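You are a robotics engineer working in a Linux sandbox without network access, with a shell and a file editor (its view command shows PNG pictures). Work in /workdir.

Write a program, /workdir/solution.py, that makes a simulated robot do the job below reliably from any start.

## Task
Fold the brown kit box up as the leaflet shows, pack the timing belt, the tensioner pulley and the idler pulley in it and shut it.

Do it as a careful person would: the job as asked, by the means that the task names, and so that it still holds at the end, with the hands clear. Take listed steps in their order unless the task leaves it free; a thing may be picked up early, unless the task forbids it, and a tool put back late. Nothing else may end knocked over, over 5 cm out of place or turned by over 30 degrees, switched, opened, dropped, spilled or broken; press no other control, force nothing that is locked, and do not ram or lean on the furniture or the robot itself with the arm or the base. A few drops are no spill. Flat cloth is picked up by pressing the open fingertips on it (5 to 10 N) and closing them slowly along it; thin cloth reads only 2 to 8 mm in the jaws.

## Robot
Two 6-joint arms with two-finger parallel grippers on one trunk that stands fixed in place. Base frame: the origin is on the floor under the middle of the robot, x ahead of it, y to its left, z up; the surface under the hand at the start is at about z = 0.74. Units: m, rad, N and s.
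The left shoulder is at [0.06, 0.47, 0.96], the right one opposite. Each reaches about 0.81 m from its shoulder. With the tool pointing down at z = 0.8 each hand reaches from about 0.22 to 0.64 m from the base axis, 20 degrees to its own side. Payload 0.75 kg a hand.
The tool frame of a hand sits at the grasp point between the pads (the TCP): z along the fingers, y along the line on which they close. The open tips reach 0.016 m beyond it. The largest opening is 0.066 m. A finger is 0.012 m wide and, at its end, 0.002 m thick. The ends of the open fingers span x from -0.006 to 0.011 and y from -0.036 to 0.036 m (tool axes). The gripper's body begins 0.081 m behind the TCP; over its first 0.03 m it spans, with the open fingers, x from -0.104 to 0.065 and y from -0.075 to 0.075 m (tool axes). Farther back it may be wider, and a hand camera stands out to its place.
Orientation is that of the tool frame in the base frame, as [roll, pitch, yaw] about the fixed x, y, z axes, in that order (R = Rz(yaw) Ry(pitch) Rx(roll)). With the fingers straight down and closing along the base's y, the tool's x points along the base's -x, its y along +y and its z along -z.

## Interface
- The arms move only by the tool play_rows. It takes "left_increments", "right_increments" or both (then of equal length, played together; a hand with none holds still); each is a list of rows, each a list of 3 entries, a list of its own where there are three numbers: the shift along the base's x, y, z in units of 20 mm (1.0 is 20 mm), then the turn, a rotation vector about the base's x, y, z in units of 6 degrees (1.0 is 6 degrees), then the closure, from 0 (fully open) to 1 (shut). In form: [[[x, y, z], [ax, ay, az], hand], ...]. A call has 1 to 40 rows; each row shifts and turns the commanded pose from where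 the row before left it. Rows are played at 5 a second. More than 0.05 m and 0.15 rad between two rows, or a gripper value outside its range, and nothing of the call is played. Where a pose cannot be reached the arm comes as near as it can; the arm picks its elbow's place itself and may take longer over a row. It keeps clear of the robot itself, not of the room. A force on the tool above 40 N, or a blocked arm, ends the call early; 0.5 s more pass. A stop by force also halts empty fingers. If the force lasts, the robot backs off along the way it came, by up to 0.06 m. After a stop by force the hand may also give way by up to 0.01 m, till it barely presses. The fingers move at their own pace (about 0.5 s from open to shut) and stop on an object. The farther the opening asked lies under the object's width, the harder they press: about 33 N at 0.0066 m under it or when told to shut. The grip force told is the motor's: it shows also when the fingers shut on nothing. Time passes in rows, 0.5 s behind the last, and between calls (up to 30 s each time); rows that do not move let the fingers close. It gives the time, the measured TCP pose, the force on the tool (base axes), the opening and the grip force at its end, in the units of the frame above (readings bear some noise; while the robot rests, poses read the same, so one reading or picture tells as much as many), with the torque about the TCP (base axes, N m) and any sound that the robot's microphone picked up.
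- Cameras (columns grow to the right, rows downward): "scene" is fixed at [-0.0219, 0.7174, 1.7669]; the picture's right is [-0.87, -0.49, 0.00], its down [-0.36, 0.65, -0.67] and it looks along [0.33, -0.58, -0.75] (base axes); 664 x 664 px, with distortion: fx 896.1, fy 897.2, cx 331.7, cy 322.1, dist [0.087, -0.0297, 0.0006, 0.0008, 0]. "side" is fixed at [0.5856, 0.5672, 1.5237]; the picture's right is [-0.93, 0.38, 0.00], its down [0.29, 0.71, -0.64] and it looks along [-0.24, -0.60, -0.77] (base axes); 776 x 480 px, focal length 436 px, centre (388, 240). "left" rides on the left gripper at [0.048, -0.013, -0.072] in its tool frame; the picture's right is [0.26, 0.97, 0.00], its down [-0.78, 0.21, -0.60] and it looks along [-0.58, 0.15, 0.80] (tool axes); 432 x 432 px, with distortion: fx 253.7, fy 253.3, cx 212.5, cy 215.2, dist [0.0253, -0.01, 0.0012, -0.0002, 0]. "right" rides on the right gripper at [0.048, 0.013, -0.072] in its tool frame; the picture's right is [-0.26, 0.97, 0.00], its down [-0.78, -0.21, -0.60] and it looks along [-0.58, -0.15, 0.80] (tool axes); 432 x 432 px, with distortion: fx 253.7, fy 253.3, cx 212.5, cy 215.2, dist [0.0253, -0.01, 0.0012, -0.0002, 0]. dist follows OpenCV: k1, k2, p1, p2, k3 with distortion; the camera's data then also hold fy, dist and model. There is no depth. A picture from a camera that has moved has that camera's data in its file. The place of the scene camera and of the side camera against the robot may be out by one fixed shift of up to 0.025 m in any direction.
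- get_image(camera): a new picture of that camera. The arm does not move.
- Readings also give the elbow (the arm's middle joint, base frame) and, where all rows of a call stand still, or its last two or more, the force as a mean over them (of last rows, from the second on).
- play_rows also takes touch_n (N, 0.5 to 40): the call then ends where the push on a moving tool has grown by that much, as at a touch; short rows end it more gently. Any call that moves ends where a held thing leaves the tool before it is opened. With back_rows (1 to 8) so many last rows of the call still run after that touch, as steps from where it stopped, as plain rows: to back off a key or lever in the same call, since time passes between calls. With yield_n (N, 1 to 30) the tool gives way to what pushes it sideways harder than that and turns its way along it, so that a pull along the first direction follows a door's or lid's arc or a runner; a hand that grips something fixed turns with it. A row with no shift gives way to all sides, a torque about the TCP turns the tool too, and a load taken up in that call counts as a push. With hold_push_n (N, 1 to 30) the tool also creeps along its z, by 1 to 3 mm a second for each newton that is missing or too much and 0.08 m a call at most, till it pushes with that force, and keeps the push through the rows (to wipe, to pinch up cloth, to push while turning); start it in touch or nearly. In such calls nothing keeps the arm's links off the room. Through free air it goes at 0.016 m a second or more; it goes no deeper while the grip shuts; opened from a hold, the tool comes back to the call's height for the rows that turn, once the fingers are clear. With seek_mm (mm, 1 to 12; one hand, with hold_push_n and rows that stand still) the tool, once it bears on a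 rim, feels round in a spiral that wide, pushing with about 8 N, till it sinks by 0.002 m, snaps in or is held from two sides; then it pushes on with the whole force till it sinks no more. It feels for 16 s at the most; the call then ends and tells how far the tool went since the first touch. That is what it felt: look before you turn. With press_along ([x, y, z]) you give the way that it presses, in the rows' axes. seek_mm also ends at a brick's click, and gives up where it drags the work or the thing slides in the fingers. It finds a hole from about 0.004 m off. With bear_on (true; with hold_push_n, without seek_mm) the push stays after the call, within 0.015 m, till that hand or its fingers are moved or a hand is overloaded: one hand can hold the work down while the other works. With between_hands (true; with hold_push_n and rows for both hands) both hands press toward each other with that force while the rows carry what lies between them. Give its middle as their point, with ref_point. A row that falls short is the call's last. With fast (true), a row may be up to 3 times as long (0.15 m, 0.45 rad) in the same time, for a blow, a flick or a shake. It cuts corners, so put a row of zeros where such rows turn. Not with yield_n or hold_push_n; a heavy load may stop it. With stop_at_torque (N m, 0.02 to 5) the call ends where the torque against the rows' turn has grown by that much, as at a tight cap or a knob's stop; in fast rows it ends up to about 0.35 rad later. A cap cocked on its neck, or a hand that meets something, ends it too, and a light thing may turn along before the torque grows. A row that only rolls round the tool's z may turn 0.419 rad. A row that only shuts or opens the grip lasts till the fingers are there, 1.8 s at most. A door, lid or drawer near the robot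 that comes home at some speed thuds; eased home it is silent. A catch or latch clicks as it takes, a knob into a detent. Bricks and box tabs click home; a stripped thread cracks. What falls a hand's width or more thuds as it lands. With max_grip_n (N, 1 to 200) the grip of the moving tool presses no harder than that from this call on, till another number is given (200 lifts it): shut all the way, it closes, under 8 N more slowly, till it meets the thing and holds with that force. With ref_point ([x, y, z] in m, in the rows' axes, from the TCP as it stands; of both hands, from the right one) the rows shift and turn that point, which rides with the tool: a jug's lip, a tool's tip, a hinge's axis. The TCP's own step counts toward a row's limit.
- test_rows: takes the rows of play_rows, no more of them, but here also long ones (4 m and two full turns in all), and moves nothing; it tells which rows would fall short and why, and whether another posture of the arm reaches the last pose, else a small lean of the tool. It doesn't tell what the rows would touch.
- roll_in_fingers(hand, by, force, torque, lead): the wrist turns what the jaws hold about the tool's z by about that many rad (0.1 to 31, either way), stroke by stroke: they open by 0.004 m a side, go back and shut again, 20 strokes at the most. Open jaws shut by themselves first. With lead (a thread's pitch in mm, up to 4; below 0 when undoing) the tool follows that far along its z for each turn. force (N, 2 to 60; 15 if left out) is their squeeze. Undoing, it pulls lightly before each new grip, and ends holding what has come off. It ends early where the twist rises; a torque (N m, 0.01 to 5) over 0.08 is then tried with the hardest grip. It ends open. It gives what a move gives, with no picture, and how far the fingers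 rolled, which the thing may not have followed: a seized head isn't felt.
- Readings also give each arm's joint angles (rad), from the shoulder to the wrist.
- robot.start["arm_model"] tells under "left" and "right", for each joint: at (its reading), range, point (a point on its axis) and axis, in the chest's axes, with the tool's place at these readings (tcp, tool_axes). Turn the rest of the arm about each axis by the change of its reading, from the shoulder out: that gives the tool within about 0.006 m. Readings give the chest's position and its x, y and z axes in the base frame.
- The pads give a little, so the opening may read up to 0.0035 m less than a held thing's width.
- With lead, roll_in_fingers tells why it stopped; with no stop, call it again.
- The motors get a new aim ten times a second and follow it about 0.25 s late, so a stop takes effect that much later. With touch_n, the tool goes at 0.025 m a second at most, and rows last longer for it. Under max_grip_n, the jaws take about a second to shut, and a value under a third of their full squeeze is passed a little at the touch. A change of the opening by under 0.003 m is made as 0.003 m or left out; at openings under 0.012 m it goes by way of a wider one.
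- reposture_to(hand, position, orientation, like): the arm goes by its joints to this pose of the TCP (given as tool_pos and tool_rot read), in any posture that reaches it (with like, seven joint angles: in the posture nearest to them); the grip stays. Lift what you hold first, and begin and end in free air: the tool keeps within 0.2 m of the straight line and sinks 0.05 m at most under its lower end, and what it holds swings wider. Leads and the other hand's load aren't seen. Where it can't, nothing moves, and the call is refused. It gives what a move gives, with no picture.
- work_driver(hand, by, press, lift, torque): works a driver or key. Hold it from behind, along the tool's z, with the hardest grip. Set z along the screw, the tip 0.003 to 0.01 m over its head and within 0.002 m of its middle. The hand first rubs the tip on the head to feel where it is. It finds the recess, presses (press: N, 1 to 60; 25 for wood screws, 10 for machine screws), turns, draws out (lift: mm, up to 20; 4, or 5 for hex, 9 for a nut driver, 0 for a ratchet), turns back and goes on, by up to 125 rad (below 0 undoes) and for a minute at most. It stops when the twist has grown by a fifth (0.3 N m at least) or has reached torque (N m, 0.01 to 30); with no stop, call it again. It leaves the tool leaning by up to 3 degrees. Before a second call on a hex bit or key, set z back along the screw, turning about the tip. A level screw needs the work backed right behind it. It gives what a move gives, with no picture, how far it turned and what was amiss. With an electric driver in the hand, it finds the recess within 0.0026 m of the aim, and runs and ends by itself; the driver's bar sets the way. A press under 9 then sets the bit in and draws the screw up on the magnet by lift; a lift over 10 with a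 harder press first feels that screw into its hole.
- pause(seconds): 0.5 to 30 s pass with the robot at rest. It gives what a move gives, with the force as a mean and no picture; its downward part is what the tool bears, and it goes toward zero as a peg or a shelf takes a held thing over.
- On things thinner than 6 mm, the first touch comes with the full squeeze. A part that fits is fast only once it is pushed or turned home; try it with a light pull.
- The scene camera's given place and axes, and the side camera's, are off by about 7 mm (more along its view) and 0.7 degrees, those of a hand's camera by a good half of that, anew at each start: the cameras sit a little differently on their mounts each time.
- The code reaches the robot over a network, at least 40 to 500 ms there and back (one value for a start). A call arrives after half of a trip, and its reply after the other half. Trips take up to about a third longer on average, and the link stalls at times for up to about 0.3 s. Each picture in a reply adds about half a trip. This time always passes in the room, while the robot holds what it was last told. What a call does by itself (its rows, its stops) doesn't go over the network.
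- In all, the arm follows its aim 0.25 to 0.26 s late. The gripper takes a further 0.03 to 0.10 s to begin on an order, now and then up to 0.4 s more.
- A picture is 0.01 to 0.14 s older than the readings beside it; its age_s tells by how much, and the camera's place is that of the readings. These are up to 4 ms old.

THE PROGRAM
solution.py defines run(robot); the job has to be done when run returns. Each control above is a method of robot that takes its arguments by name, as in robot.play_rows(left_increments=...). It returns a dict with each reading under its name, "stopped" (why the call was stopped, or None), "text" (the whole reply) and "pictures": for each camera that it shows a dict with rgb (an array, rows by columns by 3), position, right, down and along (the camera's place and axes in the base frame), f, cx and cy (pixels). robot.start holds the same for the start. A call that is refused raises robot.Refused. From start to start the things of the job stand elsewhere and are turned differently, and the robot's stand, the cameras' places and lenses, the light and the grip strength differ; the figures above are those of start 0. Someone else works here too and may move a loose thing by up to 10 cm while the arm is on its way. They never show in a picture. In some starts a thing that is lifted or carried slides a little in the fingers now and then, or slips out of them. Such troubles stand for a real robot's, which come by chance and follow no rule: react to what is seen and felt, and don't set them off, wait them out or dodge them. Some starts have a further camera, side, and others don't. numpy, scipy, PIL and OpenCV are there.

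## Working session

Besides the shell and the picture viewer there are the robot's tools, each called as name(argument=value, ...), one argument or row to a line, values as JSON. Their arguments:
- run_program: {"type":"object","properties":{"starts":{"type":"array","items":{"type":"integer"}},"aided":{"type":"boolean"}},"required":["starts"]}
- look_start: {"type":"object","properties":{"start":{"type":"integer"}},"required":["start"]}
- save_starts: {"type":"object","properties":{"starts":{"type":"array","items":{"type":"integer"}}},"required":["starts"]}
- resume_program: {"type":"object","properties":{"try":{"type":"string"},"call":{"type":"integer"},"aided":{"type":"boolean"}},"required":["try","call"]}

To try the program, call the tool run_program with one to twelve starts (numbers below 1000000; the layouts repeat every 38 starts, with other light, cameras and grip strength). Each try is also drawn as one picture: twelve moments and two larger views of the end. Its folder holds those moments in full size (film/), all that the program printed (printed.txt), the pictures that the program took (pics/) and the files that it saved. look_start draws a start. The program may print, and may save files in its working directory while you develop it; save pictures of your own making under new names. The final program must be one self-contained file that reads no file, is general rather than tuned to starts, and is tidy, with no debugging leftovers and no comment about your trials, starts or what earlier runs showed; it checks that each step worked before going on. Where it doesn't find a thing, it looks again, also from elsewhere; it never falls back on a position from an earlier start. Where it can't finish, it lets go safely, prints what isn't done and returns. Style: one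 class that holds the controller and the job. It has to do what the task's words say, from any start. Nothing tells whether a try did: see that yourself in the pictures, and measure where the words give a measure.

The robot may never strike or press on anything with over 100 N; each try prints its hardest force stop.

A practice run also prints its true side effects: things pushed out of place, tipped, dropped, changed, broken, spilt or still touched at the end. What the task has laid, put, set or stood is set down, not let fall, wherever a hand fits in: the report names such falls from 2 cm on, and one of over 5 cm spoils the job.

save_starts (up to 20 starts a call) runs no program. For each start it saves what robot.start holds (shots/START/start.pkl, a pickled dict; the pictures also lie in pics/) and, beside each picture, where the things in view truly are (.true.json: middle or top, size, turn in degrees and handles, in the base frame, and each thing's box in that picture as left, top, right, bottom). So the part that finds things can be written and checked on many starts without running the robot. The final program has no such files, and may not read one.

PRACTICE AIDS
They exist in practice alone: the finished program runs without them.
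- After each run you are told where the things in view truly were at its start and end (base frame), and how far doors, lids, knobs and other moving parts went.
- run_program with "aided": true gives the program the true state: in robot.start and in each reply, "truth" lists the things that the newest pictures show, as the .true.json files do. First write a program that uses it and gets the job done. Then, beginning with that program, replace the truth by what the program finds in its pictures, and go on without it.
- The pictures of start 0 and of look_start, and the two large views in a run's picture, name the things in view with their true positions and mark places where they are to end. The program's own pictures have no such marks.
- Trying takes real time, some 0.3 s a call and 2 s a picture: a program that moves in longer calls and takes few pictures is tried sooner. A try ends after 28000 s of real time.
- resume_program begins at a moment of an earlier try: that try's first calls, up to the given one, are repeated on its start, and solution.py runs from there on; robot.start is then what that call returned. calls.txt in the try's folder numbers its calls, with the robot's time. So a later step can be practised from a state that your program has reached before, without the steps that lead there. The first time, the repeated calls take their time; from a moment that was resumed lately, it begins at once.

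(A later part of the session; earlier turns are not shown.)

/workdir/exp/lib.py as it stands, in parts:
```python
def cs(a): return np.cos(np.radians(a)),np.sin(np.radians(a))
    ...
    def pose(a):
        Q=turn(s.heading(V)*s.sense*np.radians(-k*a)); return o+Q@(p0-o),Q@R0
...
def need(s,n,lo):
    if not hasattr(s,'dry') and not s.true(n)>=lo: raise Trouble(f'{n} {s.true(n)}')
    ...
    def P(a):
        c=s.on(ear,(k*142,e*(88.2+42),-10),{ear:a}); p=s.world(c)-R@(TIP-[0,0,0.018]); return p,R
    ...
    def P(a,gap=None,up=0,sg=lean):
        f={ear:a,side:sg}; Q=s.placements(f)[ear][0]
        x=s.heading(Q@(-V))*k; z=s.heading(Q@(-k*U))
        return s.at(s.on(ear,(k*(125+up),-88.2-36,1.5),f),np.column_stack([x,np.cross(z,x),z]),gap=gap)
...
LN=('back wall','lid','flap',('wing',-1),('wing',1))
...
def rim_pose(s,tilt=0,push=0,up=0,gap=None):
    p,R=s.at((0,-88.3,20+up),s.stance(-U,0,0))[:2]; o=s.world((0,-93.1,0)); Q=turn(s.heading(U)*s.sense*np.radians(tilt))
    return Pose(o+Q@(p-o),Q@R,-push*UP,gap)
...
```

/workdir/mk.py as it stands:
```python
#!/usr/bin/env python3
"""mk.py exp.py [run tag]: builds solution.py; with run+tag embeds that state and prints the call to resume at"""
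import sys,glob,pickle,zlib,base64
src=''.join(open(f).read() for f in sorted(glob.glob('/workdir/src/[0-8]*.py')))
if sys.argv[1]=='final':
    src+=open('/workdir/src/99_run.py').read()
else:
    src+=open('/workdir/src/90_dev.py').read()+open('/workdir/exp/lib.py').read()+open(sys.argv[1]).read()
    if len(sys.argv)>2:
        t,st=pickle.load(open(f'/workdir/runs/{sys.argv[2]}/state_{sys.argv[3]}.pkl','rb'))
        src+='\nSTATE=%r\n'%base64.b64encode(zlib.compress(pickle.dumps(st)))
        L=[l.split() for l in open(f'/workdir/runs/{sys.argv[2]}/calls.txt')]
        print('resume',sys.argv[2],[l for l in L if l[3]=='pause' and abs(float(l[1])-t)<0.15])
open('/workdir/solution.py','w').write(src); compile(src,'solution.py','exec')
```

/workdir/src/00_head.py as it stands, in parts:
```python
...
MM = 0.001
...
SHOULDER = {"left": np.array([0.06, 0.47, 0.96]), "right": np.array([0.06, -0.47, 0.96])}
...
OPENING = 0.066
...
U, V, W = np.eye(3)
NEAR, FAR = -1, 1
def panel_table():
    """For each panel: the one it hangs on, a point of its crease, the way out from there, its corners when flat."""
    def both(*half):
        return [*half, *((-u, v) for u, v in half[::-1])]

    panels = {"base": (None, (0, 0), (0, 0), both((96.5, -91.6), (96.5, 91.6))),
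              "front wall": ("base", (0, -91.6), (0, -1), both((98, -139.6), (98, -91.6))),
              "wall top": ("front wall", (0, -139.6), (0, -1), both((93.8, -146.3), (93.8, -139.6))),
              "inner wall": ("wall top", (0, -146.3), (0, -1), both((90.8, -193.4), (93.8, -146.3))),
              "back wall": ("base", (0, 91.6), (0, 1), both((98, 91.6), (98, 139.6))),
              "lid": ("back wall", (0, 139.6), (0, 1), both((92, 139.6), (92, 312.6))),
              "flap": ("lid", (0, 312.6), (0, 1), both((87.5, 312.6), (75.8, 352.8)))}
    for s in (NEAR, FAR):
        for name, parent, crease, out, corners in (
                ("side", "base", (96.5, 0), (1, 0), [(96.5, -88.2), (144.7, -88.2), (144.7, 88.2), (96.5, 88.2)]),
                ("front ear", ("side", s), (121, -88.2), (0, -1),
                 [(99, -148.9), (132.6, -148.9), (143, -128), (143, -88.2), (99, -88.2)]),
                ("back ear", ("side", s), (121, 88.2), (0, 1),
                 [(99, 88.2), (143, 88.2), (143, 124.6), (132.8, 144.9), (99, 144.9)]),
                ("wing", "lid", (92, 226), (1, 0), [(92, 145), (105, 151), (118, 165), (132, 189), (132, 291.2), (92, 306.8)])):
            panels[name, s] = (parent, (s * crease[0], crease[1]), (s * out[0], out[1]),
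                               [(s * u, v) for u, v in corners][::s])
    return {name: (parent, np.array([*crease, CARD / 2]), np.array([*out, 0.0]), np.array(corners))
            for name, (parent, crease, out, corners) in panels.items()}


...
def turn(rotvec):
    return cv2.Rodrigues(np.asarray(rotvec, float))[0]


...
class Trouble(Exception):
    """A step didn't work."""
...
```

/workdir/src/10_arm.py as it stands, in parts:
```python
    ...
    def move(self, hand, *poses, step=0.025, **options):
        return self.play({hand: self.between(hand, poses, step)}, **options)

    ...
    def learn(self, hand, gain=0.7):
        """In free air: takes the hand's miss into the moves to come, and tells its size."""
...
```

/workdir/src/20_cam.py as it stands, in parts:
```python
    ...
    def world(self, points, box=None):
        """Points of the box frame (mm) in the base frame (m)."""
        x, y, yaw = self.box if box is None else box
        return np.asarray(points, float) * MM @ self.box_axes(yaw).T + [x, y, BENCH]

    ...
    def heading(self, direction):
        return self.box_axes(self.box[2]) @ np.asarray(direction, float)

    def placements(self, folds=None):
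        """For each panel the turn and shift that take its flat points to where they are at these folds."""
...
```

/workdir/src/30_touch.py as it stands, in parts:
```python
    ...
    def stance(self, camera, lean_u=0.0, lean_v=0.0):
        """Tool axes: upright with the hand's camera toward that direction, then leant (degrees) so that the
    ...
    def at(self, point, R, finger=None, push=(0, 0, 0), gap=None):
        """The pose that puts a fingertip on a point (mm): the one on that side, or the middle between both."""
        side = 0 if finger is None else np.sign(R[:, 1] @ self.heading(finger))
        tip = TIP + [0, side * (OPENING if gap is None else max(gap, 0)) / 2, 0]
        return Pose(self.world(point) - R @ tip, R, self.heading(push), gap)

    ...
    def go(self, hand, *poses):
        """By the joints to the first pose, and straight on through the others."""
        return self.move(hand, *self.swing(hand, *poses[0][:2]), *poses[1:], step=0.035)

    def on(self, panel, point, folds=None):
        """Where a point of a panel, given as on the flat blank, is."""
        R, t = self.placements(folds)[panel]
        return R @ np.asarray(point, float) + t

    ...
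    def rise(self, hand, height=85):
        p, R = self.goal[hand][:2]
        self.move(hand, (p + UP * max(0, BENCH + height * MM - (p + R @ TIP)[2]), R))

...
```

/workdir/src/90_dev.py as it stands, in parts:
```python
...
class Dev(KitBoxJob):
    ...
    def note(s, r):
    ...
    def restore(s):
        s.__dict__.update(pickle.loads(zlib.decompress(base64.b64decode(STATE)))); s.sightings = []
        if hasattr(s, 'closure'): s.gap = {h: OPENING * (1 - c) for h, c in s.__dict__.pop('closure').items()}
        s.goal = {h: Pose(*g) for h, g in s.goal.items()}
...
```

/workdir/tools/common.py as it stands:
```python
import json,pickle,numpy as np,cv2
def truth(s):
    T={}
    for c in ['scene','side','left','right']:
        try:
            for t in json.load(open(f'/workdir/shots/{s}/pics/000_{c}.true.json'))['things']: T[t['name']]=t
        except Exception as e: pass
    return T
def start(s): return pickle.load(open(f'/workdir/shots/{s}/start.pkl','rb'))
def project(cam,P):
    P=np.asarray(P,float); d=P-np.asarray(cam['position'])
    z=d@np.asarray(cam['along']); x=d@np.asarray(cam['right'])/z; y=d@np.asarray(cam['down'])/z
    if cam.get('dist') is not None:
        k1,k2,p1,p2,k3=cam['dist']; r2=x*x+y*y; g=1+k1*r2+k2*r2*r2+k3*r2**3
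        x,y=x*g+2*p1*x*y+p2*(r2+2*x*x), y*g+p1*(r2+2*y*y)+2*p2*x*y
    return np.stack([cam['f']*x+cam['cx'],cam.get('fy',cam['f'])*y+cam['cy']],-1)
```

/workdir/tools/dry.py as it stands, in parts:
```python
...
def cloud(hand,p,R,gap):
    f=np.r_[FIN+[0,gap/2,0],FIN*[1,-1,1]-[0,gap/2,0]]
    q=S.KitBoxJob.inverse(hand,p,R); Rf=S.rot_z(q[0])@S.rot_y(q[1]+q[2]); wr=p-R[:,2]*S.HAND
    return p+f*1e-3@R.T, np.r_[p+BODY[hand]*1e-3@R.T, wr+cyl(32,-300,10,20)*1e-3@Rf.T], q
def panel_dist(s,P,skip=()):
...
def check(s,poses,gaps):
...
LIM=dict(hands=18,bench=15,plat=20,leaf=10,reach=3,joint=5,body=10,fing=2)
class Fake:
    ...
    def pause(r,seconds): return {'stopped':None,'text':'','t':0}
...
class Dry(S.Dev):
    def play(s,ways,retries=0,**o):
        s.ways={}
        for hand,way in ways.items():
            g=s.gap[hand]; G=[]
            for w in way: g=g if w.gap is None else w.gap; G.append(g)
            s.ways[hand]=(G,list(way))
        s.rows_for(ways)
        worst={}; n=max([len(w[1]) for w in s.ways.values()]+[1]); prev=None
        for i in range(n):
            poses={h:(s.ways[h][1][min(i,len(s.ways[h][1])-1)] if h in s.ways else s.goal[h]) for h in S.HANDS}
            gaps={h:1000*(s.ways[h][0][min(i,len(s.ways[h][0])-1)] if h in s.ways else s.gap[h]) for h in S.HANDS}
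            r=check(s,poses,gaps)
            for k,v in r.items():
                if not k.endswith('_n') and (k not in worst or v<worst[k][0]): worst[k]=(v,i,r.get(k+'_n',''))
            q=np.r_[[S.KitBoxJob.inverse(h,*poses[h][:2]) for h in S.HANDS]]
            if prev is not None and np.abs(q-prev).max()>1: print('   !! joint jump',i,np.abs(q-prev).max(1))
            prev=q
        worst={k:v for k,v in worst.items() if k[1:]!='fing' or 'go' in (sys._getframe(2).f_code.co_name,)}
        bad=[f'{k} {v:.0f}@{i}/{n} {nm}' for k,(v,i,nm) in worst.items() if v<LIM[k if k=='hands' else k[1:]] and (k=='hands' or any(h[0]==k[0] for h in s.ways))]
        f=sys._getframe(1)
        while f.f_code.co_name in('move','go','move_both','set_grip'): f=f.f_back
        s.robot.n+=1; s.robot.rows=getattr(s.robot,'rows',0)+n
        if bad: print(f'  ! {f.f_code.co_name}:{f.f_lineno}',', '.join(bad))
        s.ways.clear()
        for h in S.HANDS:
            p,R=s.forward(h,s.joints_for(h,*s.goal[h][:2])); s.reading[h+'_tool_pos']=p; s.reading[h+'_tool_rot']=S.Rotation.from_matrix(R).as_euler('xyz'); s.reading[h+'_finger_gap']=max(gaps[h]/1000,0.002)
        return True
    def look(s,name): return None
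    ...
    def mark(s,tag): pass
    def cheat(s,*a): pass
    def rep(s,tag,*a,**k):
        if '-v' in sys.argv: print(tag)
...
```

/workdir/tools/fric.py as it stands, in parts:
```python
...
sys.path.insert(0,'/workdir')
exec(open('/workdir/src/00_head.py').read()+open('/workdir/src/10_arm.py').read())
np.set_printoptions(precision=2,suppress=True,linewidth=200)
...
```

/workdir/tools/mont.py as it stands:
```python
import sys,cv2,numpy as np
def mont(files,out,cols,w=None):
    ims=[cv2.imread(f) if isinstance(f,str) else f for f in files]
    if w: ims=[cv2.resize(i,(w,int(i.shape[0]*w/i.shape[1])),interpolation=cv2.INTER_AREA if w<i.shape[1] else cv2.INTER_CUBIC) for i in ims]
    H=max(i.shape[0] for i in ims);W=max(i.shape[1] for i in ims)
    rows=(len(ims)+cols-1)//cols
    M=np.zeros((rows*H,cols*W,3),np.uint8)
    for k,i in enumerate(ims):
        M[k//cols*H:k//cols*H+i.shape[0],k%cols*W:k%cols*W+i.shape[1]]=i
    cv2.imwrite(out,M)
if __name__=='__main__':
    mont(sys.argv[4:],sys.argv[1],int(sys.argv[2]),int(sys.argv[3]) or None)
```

```bash
cd /workdir && cat >> exp/lib.py <<'EOF'
def tilted(s,pose,tilt):
    o=s.world((0,-93.1,0)); Q=turn(s.heading(U)*s.sense*np.radians(tilt)); return pose._replace(p=o+Q@(pose.p-o),R=Q@pose.R)
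def wing_pose(s,k,b,l,a=0,gap=None,d=0,cam=None,ob=0,r=24):
    wing=('wing',k); f={'back wall':b,'lid':l,wing:a}; Q=s.placements(f)[wing][0]; c,n=cs(ob)
    z=-V*c-k*U*n; x=(k*U*c-V*n)*(cam or -k)
    x,z=s.heading(Q@x),s.heading(Q@z)
    p=s.at(s.on(wing,(k*(92+r),275,1.5),f),np.column_stack([x,np.cross(z,x),z]),gap=gap); return p._replace(p=p.p-d*MM*z)
def raise_back(s,tilt=30):
    f,h=s.front,s.back; s.gap[h]=OPENING; P=lambda *a,**k: wing_pose(s,NEAR,*a,**k)
    s.move(f,*[rim_pose(s,t) for t in np.linspace(0,tilt,7)]); s.rep('tilt',f,None,LN[:3])
    s.go(h,tilted(s,P(0,0,d=70),tilt),tilted(s,P(0,0,d=35),tilt)); s.learn(h); s.look(h)
    s.move(h,tilted(s,P(0,0),tilt),step=0.015); s.move(h,*[tilted(s,P(0,0,gap=g),tilt) for g in (0.05,0.035,0.02,0.01,0,0,0)]); s.rep('grip',h,None,LN); print('   gap',s.reading[h+'_finger_gap'])
    T=np.linspace(0,1,12)
    s.play({f:[rim_pose(s,tilt*(1-t),8*t*t) for t in T],h:[tilted(s,P(25*t,18*t),tilt*(1-t)) for t in T]}); s.rep('down',h,None,LN[:4])
    for B in (np.linspace(29,60,9),np.linspace(64,95,9)):
        s.move(h,*[P(b,18) for b in B]); s.rep(B[-1],h,None,LN[:4])
    s.note(s.robot.pause(seconds=3))
    s.move(h,*[P(95-45*t,18-14*t) for t in np.linspace(0,1,10)]); s.rep('back',h,None,LN[:4]); s.folds.update({'back wall':50,'lid':4})
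def turn_wing(s,k,top=135,held=False):
    h=s.back; P=lambda *a,**kw: wing_pose(s,k,s.folds['back wall'],s.folds['lid'],*a,**kw)
    if not held:
        s.gap[h]=OPENING; s.go(h,P(0,d=90),P(0,d=35)); s.learn(h)
        s.move(h,P(0),step=0.015); s.move(h,*[P(0,g) for g in (0.05,0.035,0.02,0.01,0,0,0)]); s.rep('grip',h,None,LN); print('   gap',s.reading[h+'_finger_gap'])
    s.move(h,*[P(a) for a in np.linspace(0,top,22)]); s.rep('wing',h,None,LN)
    s.note(s.robot.pause(seconds=6))
    s.move(h,*[P(a) for a in np.linspace(top,78,9)],P(78,0.01),P(78,0.022),P(78,d=90)); s.rep('back',h,None,LN); s.folds['wing',k]=80; need(s,('wing',k),60)
def flap_pose(s,b,l,a,gap=None,d=0):
    f={'back wall':b,'lid':l,'flap':a}; Q=s.placements(f)['flap'][0]
    x=s.heading(-U); z=s.heading(Q@(-V))
    return s.at(s.on('flap',(0,330+d,1.5),f),np.column_stack([x,np.cross(z,x),z]),gap=gap)
def bend_flap(s,top=115):
    h=s.back; b,l=s.folds['back wall'],s.folds['lid']; P=lambda *a,**k: flap_pose(s,*a,**k)
    s.gap[h]=OPENING
    s.go(h,P(b,l,0,d=60),P(b,l,0,d=40)); s.learn(h)
    s.move(h,P(b,l,0),step=0.015); s.move(h,*[P(b,l,0,g) for g in (0.05,0.035,0.02,0.01,0,0,0)]); s.rep('grip',h,None,LN); print('   gap',s.reading[h+'_finger_gap'])
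    s.folds['flap']=top
    s.move(h,*[P(b+(38-b)*t,l*(1-t),top*t) for t in np.linspace(0,1,25)]); s.rep('flap',h,None,LN)
    s.note(s.robot.pause(seconds=4))
    s.move(h,*[P(38+6*t,0,top+(68-top)*t) for t in np.linspace(0,1,8)],P(44,0,68,0.01),P(44,0,68,0.022),P(44,0,68,d=50)); s.rep('back',h,None,LN)
    s.folds.update({'back wall':44,'lid':0,'flap':68})
EOF
cat > exp/e32.py <<'EOF'
def experiment(s):
    s.restore(); h=s.front; s.look('scene'); s.cheat()
    raise_back(s); s.mark('raised')
    turn_wing(s,NEAR,held=True); s.cheat(*LN[:2]); turn_wing(s,FAR); s.mark('wings'); s.cheat(*LN[:2]); s.look('scene')
    bend_flap(s); s.mark('bent'); s.look('scene')
EOF
./mk.py exp/e32.py 046_start1 held && python3 tools/dry.py
```

```text
resume 046_start1 [['200', '492.0', 's', 'pause']]
   gap 0.002
  ! raise_back:832 lreach -75@8/9 , ljoint 1@8/9 q4+
  ! raise_back:834 lreach -75@0/10 , ljoint 1@0/10 q4+
  ! turn_wing:839 lbody 8@2/3 flap
  ! turn_wing:839 lbody 8@0/7 flap
   gap 0.002
  ! turn_wing:840 lbody 8@2/22 flap
  ! turn_wing:842 lbody 8@12/23 flap
   gap 0.002
  ! bend_flap:853 lreach -6@24/25 , ljoint -12@24/25 q4+, lbody 10@24/25 flap
  ! bend_flap:855 lreach -6@0/12 , ljoint -12@0/12 q4+, lbody 10@0/12 flap
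calls 20 rows 264
```

```bash
cd /workdir && cat >> exp/lib.py <<'EOF'
def hinge_pose(s,b,l,d=None,push=0):
    d=np.interp(l,(50,70,90),(55.3,58.5,62.6)) if d is None else d
    eps=np.interp(l,(0,50,70,90),(36,40.5,58,76))
    return s.at(s.on('lid',(0,139.6+d,0),{'back wall':b,'lid':l}),s.stance(-U,0,eps-90),-V,push=-push*V,gap=OPENING)
def stop_pose(s,d=0,push=0): return s.at((0,-95-d,32),s.stance(-U,0,50),push=push*V,gap=0)
def tuck_pose(s,l,gap,up=0,push=0):
    return s.at(s.on('lid',(0,312.6-25,-up),{'back wall':90,'lid':l}),s.stance(-U,0,38),V,push=-push*W,gap=gap)
EOF
cat > tools/scan.py <<'EOF'
import sys; sys.path.insert(0,'/workdir/tools')
from dry import *
def scan(keys,xs,ys,yaws,top=8,ignore=('body','fing')):
    s=Dry(Fake(1)); s.restore(); out=[]
    for x in xs:
      for y in ys:
        for yaw in yaws:
            s.box=np.array([x,y,np.radians(yaw)]); worst={}
            for name,(pf,pb) in keys(s).items():
                keep=s.box; s.box=None
                r=check(s,{s.front:pf,s.back:pb},{s.front:30,s.back:30}); s.box=keep
                for k,v in r.items():
                    if k.endswith('_n'): continue
                    m=(v-LIM[k if k=='hands' else k[1:]])*(2 if 'joint' in k else 1)
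                    if k not in worst or m<worst[k][0]: worst[k]=(m,name,r.get(k+'_n','') if k!='hands' else '')
            w=sorted(worst.items(),key=lambda kv:kv[1][0])[:4]
            out.append((w[0][1][0],x,y,yaw,' '.join(f'{k}:{v[0]:.0f}({v[1]} {v[2]})' for k,v in w)))
    for o in sorted(out,reverse=True)[:top]: print('%.0f  %.3f %.3f %d  %s'%o)
EOF
./mk.py exp/e32.py 046_start1 held >/dev/null; cat > /tmp/s1.py <<'EOF'
import sys; sys.path.insert(0,'/workdir/tools')
from scan import *
def keys(s):
    rim=S.rim_pose(s); W=lambda *a,**k: S.wing_pose(s,*a,**k); K={}
    K['tilt']=S.rim_pose(s,30),S.tilted(s,W(-1,0,0,d=70),30)
    K['raise']=rim,W(-1,92,15)
    for k in (-1,1):
        K['w%d in'%k]=rim,W(k,50,4,d=90); K['w%d top'%k]=rim,W(k,50,4,135); K['w%d out'%k]=rim,W(k,50,4,80,d=90)
    K['flap in']=rim,S.flap_pose(s,50,0,0,d=60); K['flap top']=rim,S.flap_pose(s,38,0,115)
    K['h0']=rim,S.hinge_pose(s,45,0,150); K['h1']=S.stop_pose(s),S.hinge_pose(s,90,50); K['h2']=S.tuck_pose(s,62,0.066,15),S.hinge_pose(s,90,60);  K['h3']=S.tuck_pose(s,80,0.033),S.hinge_pose(s,90,75)
    return K
scan(keys,(0.38,0.40,0.42,0.44),(-0.04,0,0.04,0.08),(-25,-15,-5,5))
EOF
python3 /tmp/s1.py
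```

```text
20  0.420 0.040 -5  rbench:20(h1 ) rjoint:24(raise q1) ljoint:28(flap top q4+) hands:37(raise )
20  0.400 0.040 -5  rbench:20(h1 ) rjoint:25(tilt q4) ljoint:29(flap top q4+) hands:37(raise )
20  0.380 0.080 -5  rbench:20(h1 ) rjoint:20(raise q1) rreach:36(raise ) hands:37(raise )
20  0.380 0.040 5  rbench:20(h1 ) ljoint:21(flap top q4+) rjoint:31(raise q1) hands:37(raise )
20  0.380 0.040 -5  rbench:20(h1 ) rjoint:20(tilt q4) ljoint:30(flap top q4+) hands:37(raise )
19  0.400 0.040 5  ljoint:19(flap top q4+) rbench:20(h1 ) rjoint:25(raise q1) hands:37(raise )
19  0.380 0.000 -5  ljoint:19(flap top q4+) rjoint:19(tilt q4) rbench:20(h1 ) hands:37(raise )
18  0.440 0.040 -5  rjoint:18(raise q1) rbench:20(h1 ) ljoint:26(flap top q4+) rreach:31(raise )
```

```bash
cd /workdir && python3 - <<'EOF'
p='exp/lib.py'; t=open(p).read()
t=t.replace("""    s.move(f,*[rim_pose(s,t) for t in np.linspace(0,tilt,7)]); s.rep('tilt',f,None,LN[:3])
""","""    way=[rim_pose(s,t,up=t/3) for t in (4,8,12)]; a=s.box.copy()
    for t in np.linspace(0.1,1,10): s.box=a+(np.array((0.41,0.025,-0.05))-a)*t; way.append(rim_pose(s,12+(tilt-12)*t,up=4))
    s.move(f,*way,rim_pose(s,tilt)); s.rep('tilt',f,None,LN[:3])
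""")
open(p,'w').write(t)
EOF
./mk.py exp/e32.py 046_start1 held && python3 tools/dry.py
```

```text
resume 046_start1 [['200', '492.0', 's', 'pause']]
   gap 0.002
  ! turn_wing:841 lbody 8@2/3 flap
  ! turn_wing:841 lbody 8@1/7 flap
   gap 0.002
  ! turn_wing:842 lbody 8@13/22 flap
  ! turn_wing:844 lbody 8@12/23 flap
   gap 0.002
  ! bend_flap:855 lbody 10@24/25 flap
  ! bend_flap:857 lbody 10@0/12 flap
calls 20 rows 270
```

resume_program(
  try="046_start1",
  call=200,
  aided=true,
)

```text
start 1: the program ran to its end; ended at 540 s after 17 calls; force stops 0; side effects: kit box front is still touched; kit box inner is still touched; picture: runs/047_start1/film.png
truly, at the start (base frame, m): brown kit box middle [0.435, -0.091, 0.741], turned -3.0 degrees; timing belt middle [0.381, 0.353, 0.751], turned -1.0 degrees; brown kit box inside top [0.435, -0.089, 0.743], turned -3.0 degrees; tensioner pulley middle [0.606, -0.284, 0.751], turned -124.0 degrees; idler pulley middle [0.423, -0.333, 0.751], turned -152.0 degrees; brown kit box left front ear middle [0.308, -0.201, 0.741], turned to -0.0 degrees (shut 90.0, open 0.0); brown kit box wall top middle [0.427, -0.234, 0.741], turned to -0.0 degrees (shut 90.0, open 0.0); brown kit box front wall middle [0.428, -0.207, 0.741], turned to -0.0 degrees (shut 90.0, open 0.0); brown kit box inner wall middle [0.425, -0.261, 0.741], turned to 0.0 degrees (shut 90.0, open 0.0); brown kit box left side middle [0.315, -0.084, 0.741], turned to 0.0 degrees (shut 90.0, open 0.0); brown kit box left back ear middle [0.322, 0.031, 0.741], turned to 0.0 degrees (shut 90.0, open 0.0); brown kit box right front ear middle [0.549, -0.216, 0.741], turned to -0.0 degrees (shut 90.0, open 0.0); brown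 kit box left lid wing middle [0.339, 0.145, 0.741], turned to 0.0 degrees (shut 90.0, open 0.0); brown kit box right side middle [0.556, -0.098, 0.741], turned to 0.0 degrees (shut 90.0, open 0.0); brown kit box back wall middle [0.442, 0.024, 0.741], turned to -0.0 degrees (shut 90.0, open 0.0); brown kit box lid middle [0.449, 0.135, 0.741], turned to 0.0 degrees (shut 90.0, open 0.0)
truly, at the end (base frame, m): brown kit box middle [0.414, 0.025, 0.742], turned -3.0 degrees; timing belt middle [0.381, 0.353, 0.751], turned -1.0 degrees; tensioner pulley middle [0.606, -0.284, 0.751], turned -124.0 degrees; idler pulley middle [0.423, -0.333, 0.751], turned -152.0 degrees; brown kit box inner wall middle [0.409, -0.06, 0.767], turned to 98.5 degrees (shut 90.0, open 0.0); brown kit box front wall middle [0.409, -0.067, 0.766], turned to 89.8 degrees (shut 90.0, open 0.0); brown kit box wall top middle [0.409, -0.063, 0.79], turned to 82.0 degrees (shut 90.0, open 0.0); brown kit box right side middle [0.51, 0.02, 0.766], turned to 90.3 degrees (shut 90.0, open 0.0); brown kit box left side middle [0.317, 0.03, 0.766], turned to 90.4 degrees (shut 90.0, open 0.0); brown kit box right back ear middle [0.488, 0.111, 0.766], turned to 85.7 degrees (shut 90.0, open 0.0); brown kit box back wall middle [0.419, 0.14, 0.743], turned to 2.9 degrees (shut 90.0, open 0.0); brown kit box left back ear middle [0.343, 0.135, 0.766], turned to 47.1 degrees (shut 90.0, open 0.0); brown kit box left lid wing middle [0.315, 0.259, 0.755], turned to 0.0 degrees (shut 90.0, open 0.0); brown kit box lid middle [0.425, 0.25, 0.754], turned to 3.6 degrees (shut 90.0, open 0.0); brown kit box lid flap middle [0.43, 0.355, 0.767], turned to 0.0 degrees (shut 90.0, open 0.0); brown kit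 box right lid wing middle [0.536, 0.248, 0.755], turned to 0.0 degrees (shut 90.0, open 0.0)
truly, parts that move: brown kit box left front ear turns from 90 (shut) to 0 (open) degrees: -0 at the start, -0 to -0 on the way, -0 at the end; brown kit box wall top turns from 90 (shut) to 0 (open) degrees: -0 at the start, -0 to 82 on the way, 82 at the end; brown kit box front wall turns from 90 (shut) to 0 (open) degrees: -0 at the start, -0 to 89.9 on the way, 89.8 at the end; brown kit box inner wall turns from 90 (shut) to 0 (open) degrees: 0 at the start, 0 to 99.2 on the way, 98.5 at the end; brown kit box left side turns from 90 (shut) to 0 (open) degrees: 0 at the start, 0 to 90.6 on the way, 90.4 at the end; brown kit box left back ear turns from 90 (shut) to 0 (open) degrees: 0 at the start, 0 to 150.9 on the way, 47.1 at the end; brown kit box right front ear turns from 90 (shut) to 0 (open) degrees: -0 at the start, -0 to 89.6 on the way, 89.6 at the end; brown kit box left lid wing turns from 90 (shut) to 0 (open) degrees: 0 at the start, 0 to 0 on the way, 0 at the end
tilt: tip [  0.3 -99.7  19. ] e[ 0.3 -0.8 -0.8] F [-1.8 -1.7  1.4] box [ -0. -12.  47.] -0 t30 | -2.2 -1.1 nan
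grip: tip [-115.6  224.6  184. ] e[ 0.4 -0.4 -1.3] F [1.7 0.8 1. ] box [-2. -9. 45.] 1 t28 | 41.4 -3.3 0.0 0.0 0.0~
   gap 0.0
down: tip [-114.9  233.8  112.5] e[ 1.1 -0.3 -1.6] F [0.7 0.5 2.1] box [-0. -0.  2.] -0 t0 | 2.8 3.6 0.0 0.0
60.0: tip [-116.7  142.9  174.2] e[-0.6 -0.8 -1.3] F [-4.1  4.2 -1.4] box [-0. -0.  2.] -0 t0 | 2.9 3.6 0.0~ 0.0
95.0: tip [-116.9   33.9  172.1] e[-0.9 -0.5 -1.8] F [-3.9  9.3 -1.7] box [-0. -0.  2.] -0 t0 | 2.9 3.6 0.0~ 0.0
back: tip [-113.6  202.8  146.3] e[ 2.3  0.7 -1.4] F [ 1.4 -0.3  1.9] box [-0. -0.  2.] -0 t0 | 2.9 3.6 0.0~ 0.0
wing: tip [-76.2 190.1 154.6] e[-1.1  1.8 -3.2] F [-5.2  1.3 -0.9] box [-0. -0.  2.] -0 t0 | 2.9 3.6 0.0~ 0.0 0.0~
back: tip [-97.5 236.8 230.4] e[-0.5  0.9 -4. ] F [ 0.3 -0.3 -2.8] box [-0. -0.  2.] -0 t0 | 2.9 3.6 0.0~ 0.0 0.0~
TROUBLE ('wing', -1) 0.0
```

```bash
cd /workdir && ls runs/047_start1/pics runs/047_start1/film; cat runs/047_start1/calls.txt | tail -18 | tr '\n' ';'; python3 - <<'EOF'
import cv2,glob,sys
sys.path.insert(0,'tools')
from mont import mont
f=sorted(glob.glob('runs/047_start1/pics/*.png')); g=sorted(glob.glob('runs/047_start1/film/*.png'))
ims=[cv2.imread(f[1])]+[cv2.imread(x) for x in g[2::2]]
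ims=[i if i.shape[0]==i.shape[1] else i[:,(i.shape[1]-i.shape[0])//2:][:,:i.shape[0]] for i in ims]
mont(ims,'v/a.png',3,480)
EOF
```

```text
runs/047_start1/film:
00_457s.png
01_457s.png
02_487s.png
03_487s.png
04_492s.png
05_492s.png
06_520s.png
07_520s.png
08_538s.png
09_538s.png
10_540s.png
11_540s.png

runs/047_start1/pics:
254_scene.json
254_scene.png
257_left.json
257_left.png
270_scene.json
270_scene.png
200 492.0 s pause;201 492.2 s get_image;202 495.8 s play_rows;203 501.4 s play_rows;204 501.6 s get_image;205 502.9 s play_rows;206 505.3 s play_rows;207 508.3 s play_rows;208 510.9 s play_rows;209 513.5 s play_rows;210 517.1 s pause;211 519.8 s play_rows;212 521.0 s pause;213 526.1 s play_rows;214 532.7 s pause;215 538.2 s play_rows;216 538.3 s get_image;217 539.6 s pause;
```

View /workdir/v/a.png

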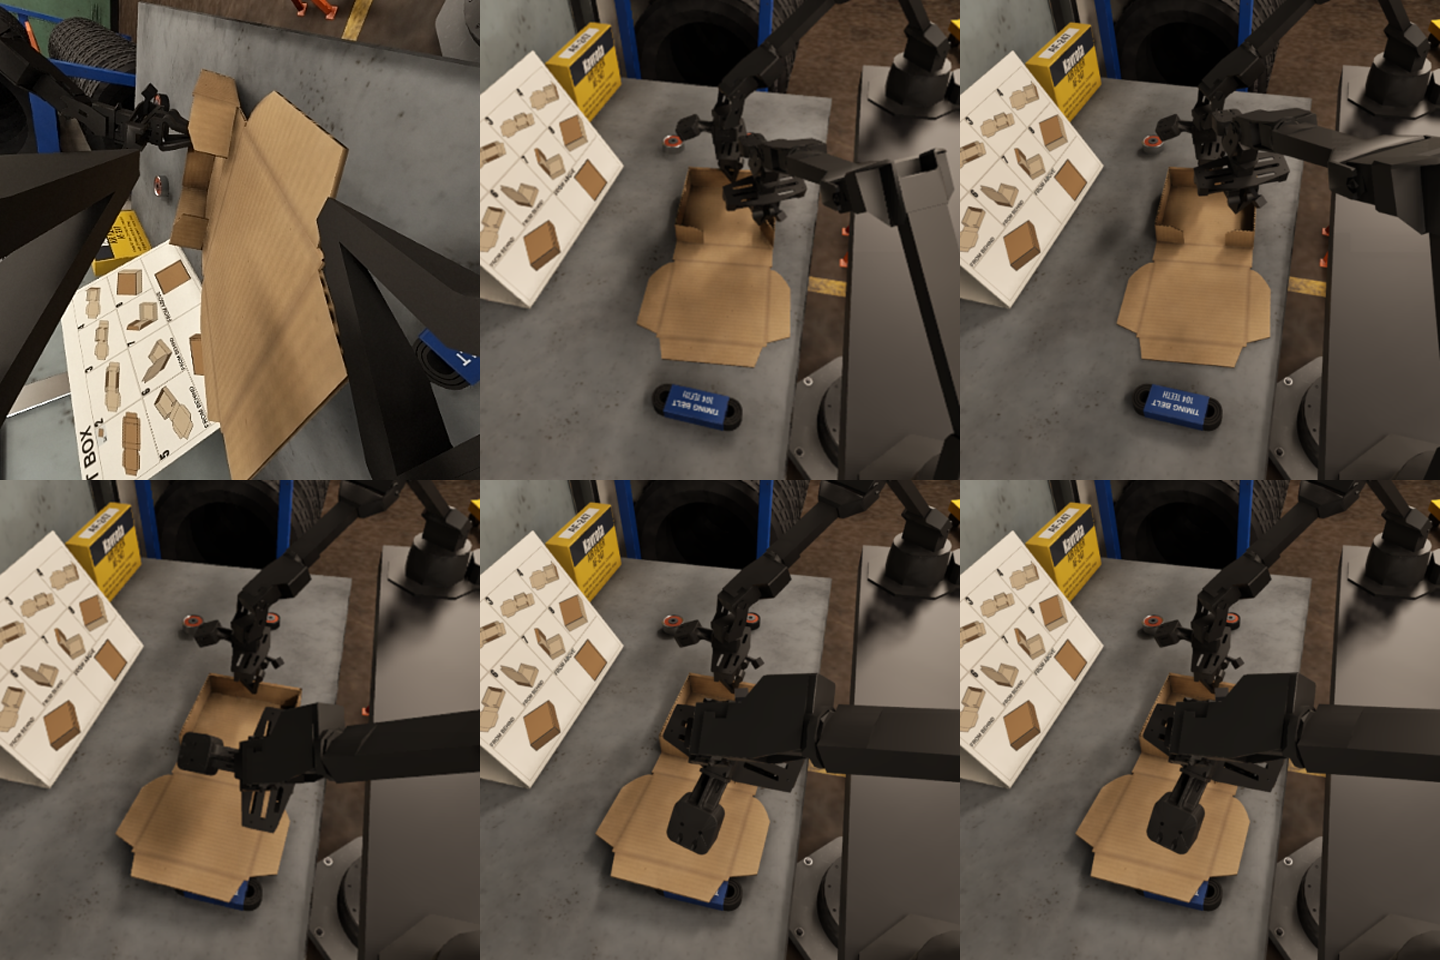

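```bash
cd /workdir && python3 - <<'EOF'
p='src/00_head.py'; t=open(p).read()
t=t.replace('"base": (None, (0, 0), (0, 0),','"base": (None, (0, -93.1), (0, 1),'); open(p,'w').write(t)
p='exp/lib.py'; t=open(p).read()
t=t.replace("""def wing_pose(s,k,b,l,a=0,gap=None,d=0,cam=None,ob=0,r=24):
    wing=('wing',k); f={'back wall':b,""","""def wing_pose(s,k,b,l,a=0,gap=None,d=0,cam=None,ob=0,r=24,tilt=0):
    wing=('wing',k); f={'base':tilt,'back wall':b,""")
a=t.rindex("def raise_back(s,tilt=30)"); b=t.index("    for B in (np.linspace(29,60,9)")
t=t[:a]+"""def raise_back(s,tilt=30):
    f,h=s.front,s.back; s.gap[h]=OPENING; P=lambda *a,**k: wing_pose(s,NEAR,*a,**k)
    a=s.box.copy(); goal=np.array((0.41,0.025,-0.05)); s.box=goal; out=P(-1,-1,d=110,tilt=tilt); s.box=a
    s.rise(h,120); s.go(h,out)
    way=[rim_pose(s,t,up=t/3) for t in (4,8,12)]
    for t in np.linspace(0.1,1,10): s.box=a+(goal-a)*t; way.append(rim_pose(s,12+(tilt-12)*t,up=4))
    s.move(f,*way,rim_pose(s,tilt)); s.rep('tilt',f,None,LN[:3]); s.folds['base']=tilt
    s.move(h,P(-1,-1,d=35,tilt=tilt)); s.learn(h); s.look(h)
    s.move(h,P(-1,-1,tilt=tilt),step=0.015); s.move(h,*[P(-1,-1,gap=g,tilt=tilt) for g in (0.05,0.035,0.02,0.01,0,0,0)]); s.rep('grip',h,None,LN); print('   gap',s.reading[h+'_finger_gap'])
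    if s.reading[h+'_finger_gap']<0.0008: raise Trouble('missed')
    T=np.linspace(0,1,12); s.folds['base']=0
    s.play({f:[rim_pose(s,tilt*(1-t),8*t*t) for t in T],h:[P(25*t,18*t,tilt=tilt*(1-t)) for t in T]}); s.rep('down',h,None,LN[:4])
"""+t[b:]
open(p,'w').write(t)
p='tools/dry.py'; t=open(p).read()
t=t.replace("""if v<LIM[k if k=='hands' else k[1:]] and (k=='hands' or any(h[0]==k[0] for h in s.ways))]""","""if v<LIM[k if k=='hands' else k[1:]] and (k=='hands' or k[1:]=='body' or any(h[0]==k[0] for h in s.ways))]"""); open(p,'w').write(t)
EOF
./mk.py exp/e32.py 046_start1 held && python3 tools/dry.py
```

```text
resume 046_start1 [['200', '492.0', 's', 'pause']]
   gap 0.002
  ! turn_wing:844 lbody 8@2/3 flap
  ! turn_wing:844 lbody 8@1/7 flap
   gap 0.002
  ! turn_wing:845 lbody 8@13/22 flap
  ! turn_wing:847 lbody 8@12/23 flap
   gap 0.002
  ! bend_flap:858 lbody 10@24/25 flap
  ! bend_flap:860 lbody 10@0/12 flap
calls 22 rows 276
```

resume_program(
  try="046_start1",
  call=200,
  aided=true,
)

```text
start 1: the program ran to its end; ended at 590 s after 33 calls; force stops 0; side effects: kit box front is still touched; kit box inner is still touched; picture: runs/048_start1/film.png
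truly, at the start (base frame, m): brown kit box middle [0.435, -0.091, 0.741], turned -3.0 degrees; timing belt middle [0.381, 0.353, 0.751], turned -1.0 degrees; brown kit box inside top [0.435, -0.089, 0.743], turned -3.0 degrees; tensioner pulley middle [0.606, -0.284, 0.751], turned -124.0 degrees; idler pulley middle [0.423, -0.333, 0.751], turned -152.0 degrees; brown kit box left front ear middle [0.308, -0.201, 0.741], turned to -0.0 degrees (shut 90.0, open 0.0); brown kit box wall top middle [0.427, -0.234, 0.741], turned to -0.0 degrees (shut 90.0, open 0.0); brown kit box front wall middle [0.428, -0.207, 0.741], turned to -0.0 degrees (shut 90.0, open 0.0); brown kit box inner wall middle [0.425, -0.261, 0.741], turned to 0.0 degrees (shut 90.0, open 0.0); brown kit box left side middle [0.315, -0.084, 0.741], turned to 0.0 degrees (shut 90.0, open 0.0); brown kit box left back ear middle [0.322, 0.031, 0.741], turned to 0.0 degrees (shut 90.0, open 0.0); brown kit box right front ear middle [0.549, -0.216, 0.741], turned to -0.0 degrees (shut 90.0, open 0.0); brown kit box left lid wing middle [0.339, 0.145, 0.741], turned to 0.0 degrees (shut 90.0, open 0.0); brown kit box right side middle [0.556, -0.098, 0.741], turned to 0.0 degrees (shut 90.0, open 0.0); brown kit box back wall middle [0.442, 0.024, 0.741], turned to -0.0 degrees (shut 90.0, open 0.0); brown kit box lid middle [0.449, 0.135, 0.741], turned to 0.0 degrees (shut 90.0, open 0.0)
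truly, at the end (base frame, m): brown kit box middle [0.414, 0.025, 0.741], turned -2.0 degrees; timing belt middle [0.381, 0.349, 0.751], turned -3.0 degrees; brown kit box inside top [0.414, 0.026, 0.743], turned -2.0 degrees; tensioner pulley middle [0.606, -0.284, 0.751], turned -124.0 degrees; idler pulley middle [0.423, -0.333, 0.751], turned -152.0 degrees; brown kit box inner wall middle [0.411, -0.061, 0.767], turned to 98.9 degrees (shut 90.0, open 0.0); brown kit box front wall middle [0.411, -0.067, 0.766], turned to 89.6 degrees (shut 90.0, open 0.0); brown kit box wall top middle [0.411, -0.064, 0.79], turned to 81.6 degrees (shut 90.0, open 0.0); brown kit box lid flap middle [0.423, 0.31, 0.865], turned to 65.5 degrees (shut 90.0, open 0.0); brown kit box right side middle [0.51, 0.021, 0.766], turned to 90.3 degrees (shut 90.0, open 0.0); brown kit box left side middle [0.318, 0.028, 0.766], turned to 90.4 degrees (shut 90.0, open 0.0); brown kit box lid middle [0.421, 0.234, 0.807], turned to -6.5 degrees (shut 90.0, open 0.0); brown kit box right lid wing middle [0.519, 0.226, 0.824], turned to 69.3 degrees (shut 90.0, open 0.0); brown kit box left lid wing middle [0.324, 0.232, 0.824], turned to 74.6 degrees (shut 90.0, open 0.0); brown kit box right back ear middle [0.486, 0.112, 0.765], turned to 86.0 degrees (shut 90.0, open 0.0); brown kit box left back ear middle [0.348, 0.115, 0.765], turned to 89.3 degrees (shut 90.0, open 0.0)
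truly, parts that move: brown kit box left front ear turns from 90 (shut) to 0 (open) degrees: -0 at the start, -0 to -0 on the way, -0 at the end; brown kit box wall top turns from 90 (shut) to 0 (open) degrees: -0 at the start, -0 to 81.9 on the way, 81.6 at the end; brown kit box front wall turns from 90 (shut) to 0 (open) degrees: -0 at the start, -0 to 90.5 on the way, 89.6 at the end; brown kit box inner wall turns from 90 (shut) to 0 (open) degrees: 0 at the start, 0 to 99.2 on the way, 98.9 at the end; brown kit box left side turns from 90 (shut) to 0 (open) degrees: 0 at the start, 0 to 90.4 on the way, 90.4 at the end; brown kit box left back ear turns from 90 (shut) to 0 (open) degrees: 0 at the start, 0 to 90 on the way, 89.3 at the end; brown kit box right front ear turns from 90 (shut) to 0 (open) degrees: -0 at the start, -0 to 90 on the way, 89.6 at the end; brown kit box left lid wing turns from 90 (shut) to 0 (open) degrees: 0 at the start, 0 to 127.9 on the way, 74.6 at the end
tilt: tip [ -0.5 -98.4  18.9] e[-0.4  0.5 -0.9] F [-1.  -2.2  1.9] box [ -0. -11.  47.] -0 t29 | -2.2 0.0~ 0.0
grip: tip [-115.6  227.5  178.8] e[ 0.3 -0.9 -1.8] F [1.8 1.2 1.2] box [ -1. -10.  47.] -0 t30 | 46.8 -0.6 0.0 0.6 nan
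   gap 0.0017
down: tip [-115.6  234.1  114. ] e[ 0.5 -0.1 -0.1] F [0.6 2.5 2.3] box [-1. -0.  4.] -0 t2 | 23.7 20.2 0.0 0.4
60.0: tip [-117.3  144.9  174.7] e[-1.3  1.1 -0.8] F [-3.8  4.4 -1.1] box [-1. -0.  4.] -0 t1 | 58.4 20.5 0.0 0.6
95.0: tip [-117.8   35.9  174.6] e[-1.7  1.3  0.6] F [-5.3 10.8 -1.8] box [-1. -0.  5.] -0 t2 | 90.5 22.1 0.0 0.6
back: tip [-115.   202.5  148.2] e[1.  0.4 0.4] F [ 1.8 -1.   2.1] box [-0.  1.  4.] -0 t1 | 47.8 8.0 0.0 0.4
wing: tip [-85.7 190.8 150.7] e[-10.1   2.3  -6.9] F [-7.5  6.6 -0.1] box [-1. -4.  3.] 3 t1 | 62.2 -18.0 -18.6 125.9 nan
back: tip [-98.2 236.7 233. ] e[-1.2  0.8 -1.5] F [-0.3  0.6 -3.8] box [ 3. -2.  2.] 1 t0 | 35.5 -20.4~ -7.0 74.7 nan
grip: tip [115.4 262.3  61.3] e[-0.6  0.9 -3.3] F [1.7 1.1 0.4] box [0. 0. 1.] 1 t0 | 27.0 -10.1 -6.9 74.7~ -0.3
   gap 0.002
   >> left hand out of reach, approached as far as the arm can: row 21 (row 21: joint 6 at its end (1 is at the shoulder); short by 0.004 m and 0.105 rad)
wing: tip [ 80.8 260.   78. ] e[0. 0. 0.] F [ 5.6  0.1 -6.4] box [-1. -0.  4.] 1 t2 | 30.8 -17.5 -25.7 74.7 117.5
   >> left hand out of reach, approached as far as the arm can: row 1 (row 1: joint 6 at its end (1 is at the shoulder); short by 0.005 m and 0.087 rad)
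back: tip [ 80.7 260.5  78.8] e[0. 0. 0.] F [ 3.5  1.1 -6.5] box [-1.  1.  5.] 1 t2 | 30.8 -18.0 -25.3 74.7 118.0
grip: tip [  2.7 325.5  58.6] e[2.5 3.6 3.4] F [-1.2  3.3  7.2] box [-1. -0.  1.] 1 t0 | 22.6 -10.4 -3.7 74.6 69.3
   gap 0.0017
flap: tip [ -0.3 249.7 146.5] e[-0.3 -0.5  1.2] F [-3.9  4.7  0.1] box [-2. -0.  2.] 1 t0 | 41.0 -3.5 114.1 74.6 69.3
back: tip [ -1.  224.8 217.5] e[-1.  -0.5 -0. ] F [-5.2  4.  -2.7] box [-2.  1.  1.] 1 t0 | 33.5 -6.5 65.5 74.6 69.3
```

```bash
cd /workdir && cat > /tmp/s2.py <<'EOF'
import sys; sys.path.insert(0,'/workdir/tools')
from dry import *
s=Dry(Fake(1)); s.restore(); s.box=np.array([0.41,0.025,-0.05])
s.folds.update({'back wall':50,'lid':4})
def pose(k,a,ob,r,v,cam):
    wing=('wing',k); f={wing:a}; Q=s.placements(f)[wing][0]; c,n=S.cs(ob)
    z=-S.V*c-k*S.U*n; x=(k*S.U*c-S.V*n)*cam
    x,z=s.heading(Q@x),s.heading(Q@z)
    return s.at(s.on(wing,(k*(92+r),v,1.5),f),np.column_stack([x,np.cross(z,x),z]))
skip=[n for n in S.PANELS if n not in('lid','flap','back wall')]
for ob in (0,15,30,45,60,75,90):
  for r,v in ((24,275),(30,280),(22,282),(26,255)):
    if v==255 and ob<45: continue
    o=[]
    for k,cam in ((-1,1),(-1,-1),(1,1),(1,-1)):
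        h=s.back; lim=None; why=''
        for a in range(0,181,5):
            p=pose(k,a,ob,r,v,cam); F,B,q=cloud(h,p.p,p.R,2)
            reach=0.598-np.linalg.norm(p.p-p.R[:,2]*S.HAND-S.SHOULDER[h])
            j=min(3.0-abs(q[3]),3.0-abs(q[5]),q[4]-0.2,2.15-q[4])
            if panel_dist(s,F,skip)[0]<0.5: why='F'
            elif panel_dist(s,B,skip)[0]<4: why='B'
            elif reach<0: why='r'
            elif j<0 or (a and np.abs(q-q0).max()>0.6): why='j'
            q0=q
            if why: break
        o.append(f'{a}{why}')
    print(ob,r,v,o)
EOF
python3 /tmp/s2.py
```

```text
0 24 275 ['70F', '10j', '0j', '85F']
0 30 280 ['90F', '5j', '0j', '100F']
0 22 282 ['65F', '5j', '0j', '80F']
15 24 275 ['110F', '10j', '0j', '120F']
15 30 280 ['120F', '5j', '0j', '125F']
15 22 282 ['105F', '5j', '0j', '115F']
30 24 275 ['0j', '0j', '0r', '0r']
30 30 280 ['0j', '0j', '0r', '0r']
30 22 282 ['0j', '0j', '0r', '0r']
45 24 275 ['10j', '135B', '0r', '0r']
45 30 280 ['5j', '140B', '0r', '0r']
45 22 282 ['5j', '140B', '0r', '0r']
45 26 255 ['10j', '135B', '0r', '0r']
60 24 275 ['15j', '140B', '0r', '0r']
60 30 280 ['10j', '145B', '0r', '0r']
60 22 282 ['10j', '140B', '0r', '0r']
60 26 255 ['15j', '140B', '0r', '0r']
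75 24 275 ['20j', '135j', '0r', '0r']
75 30 280 ['20j', '130j', '0r', '0r']
75 22 282 ['20j', '135j', '0r', '0r']
75 26 255 ['20j', '135j', '0r', '0r']
90 24 275 ['25j', '110j', '0r', '0r']
90 30 280 ['25j', '110j', '0r', '0r']
90 22 282 ['25j', '110j', '0r', '0r']
90 26 255 ['25j', '110j', '0r', '0r']
```

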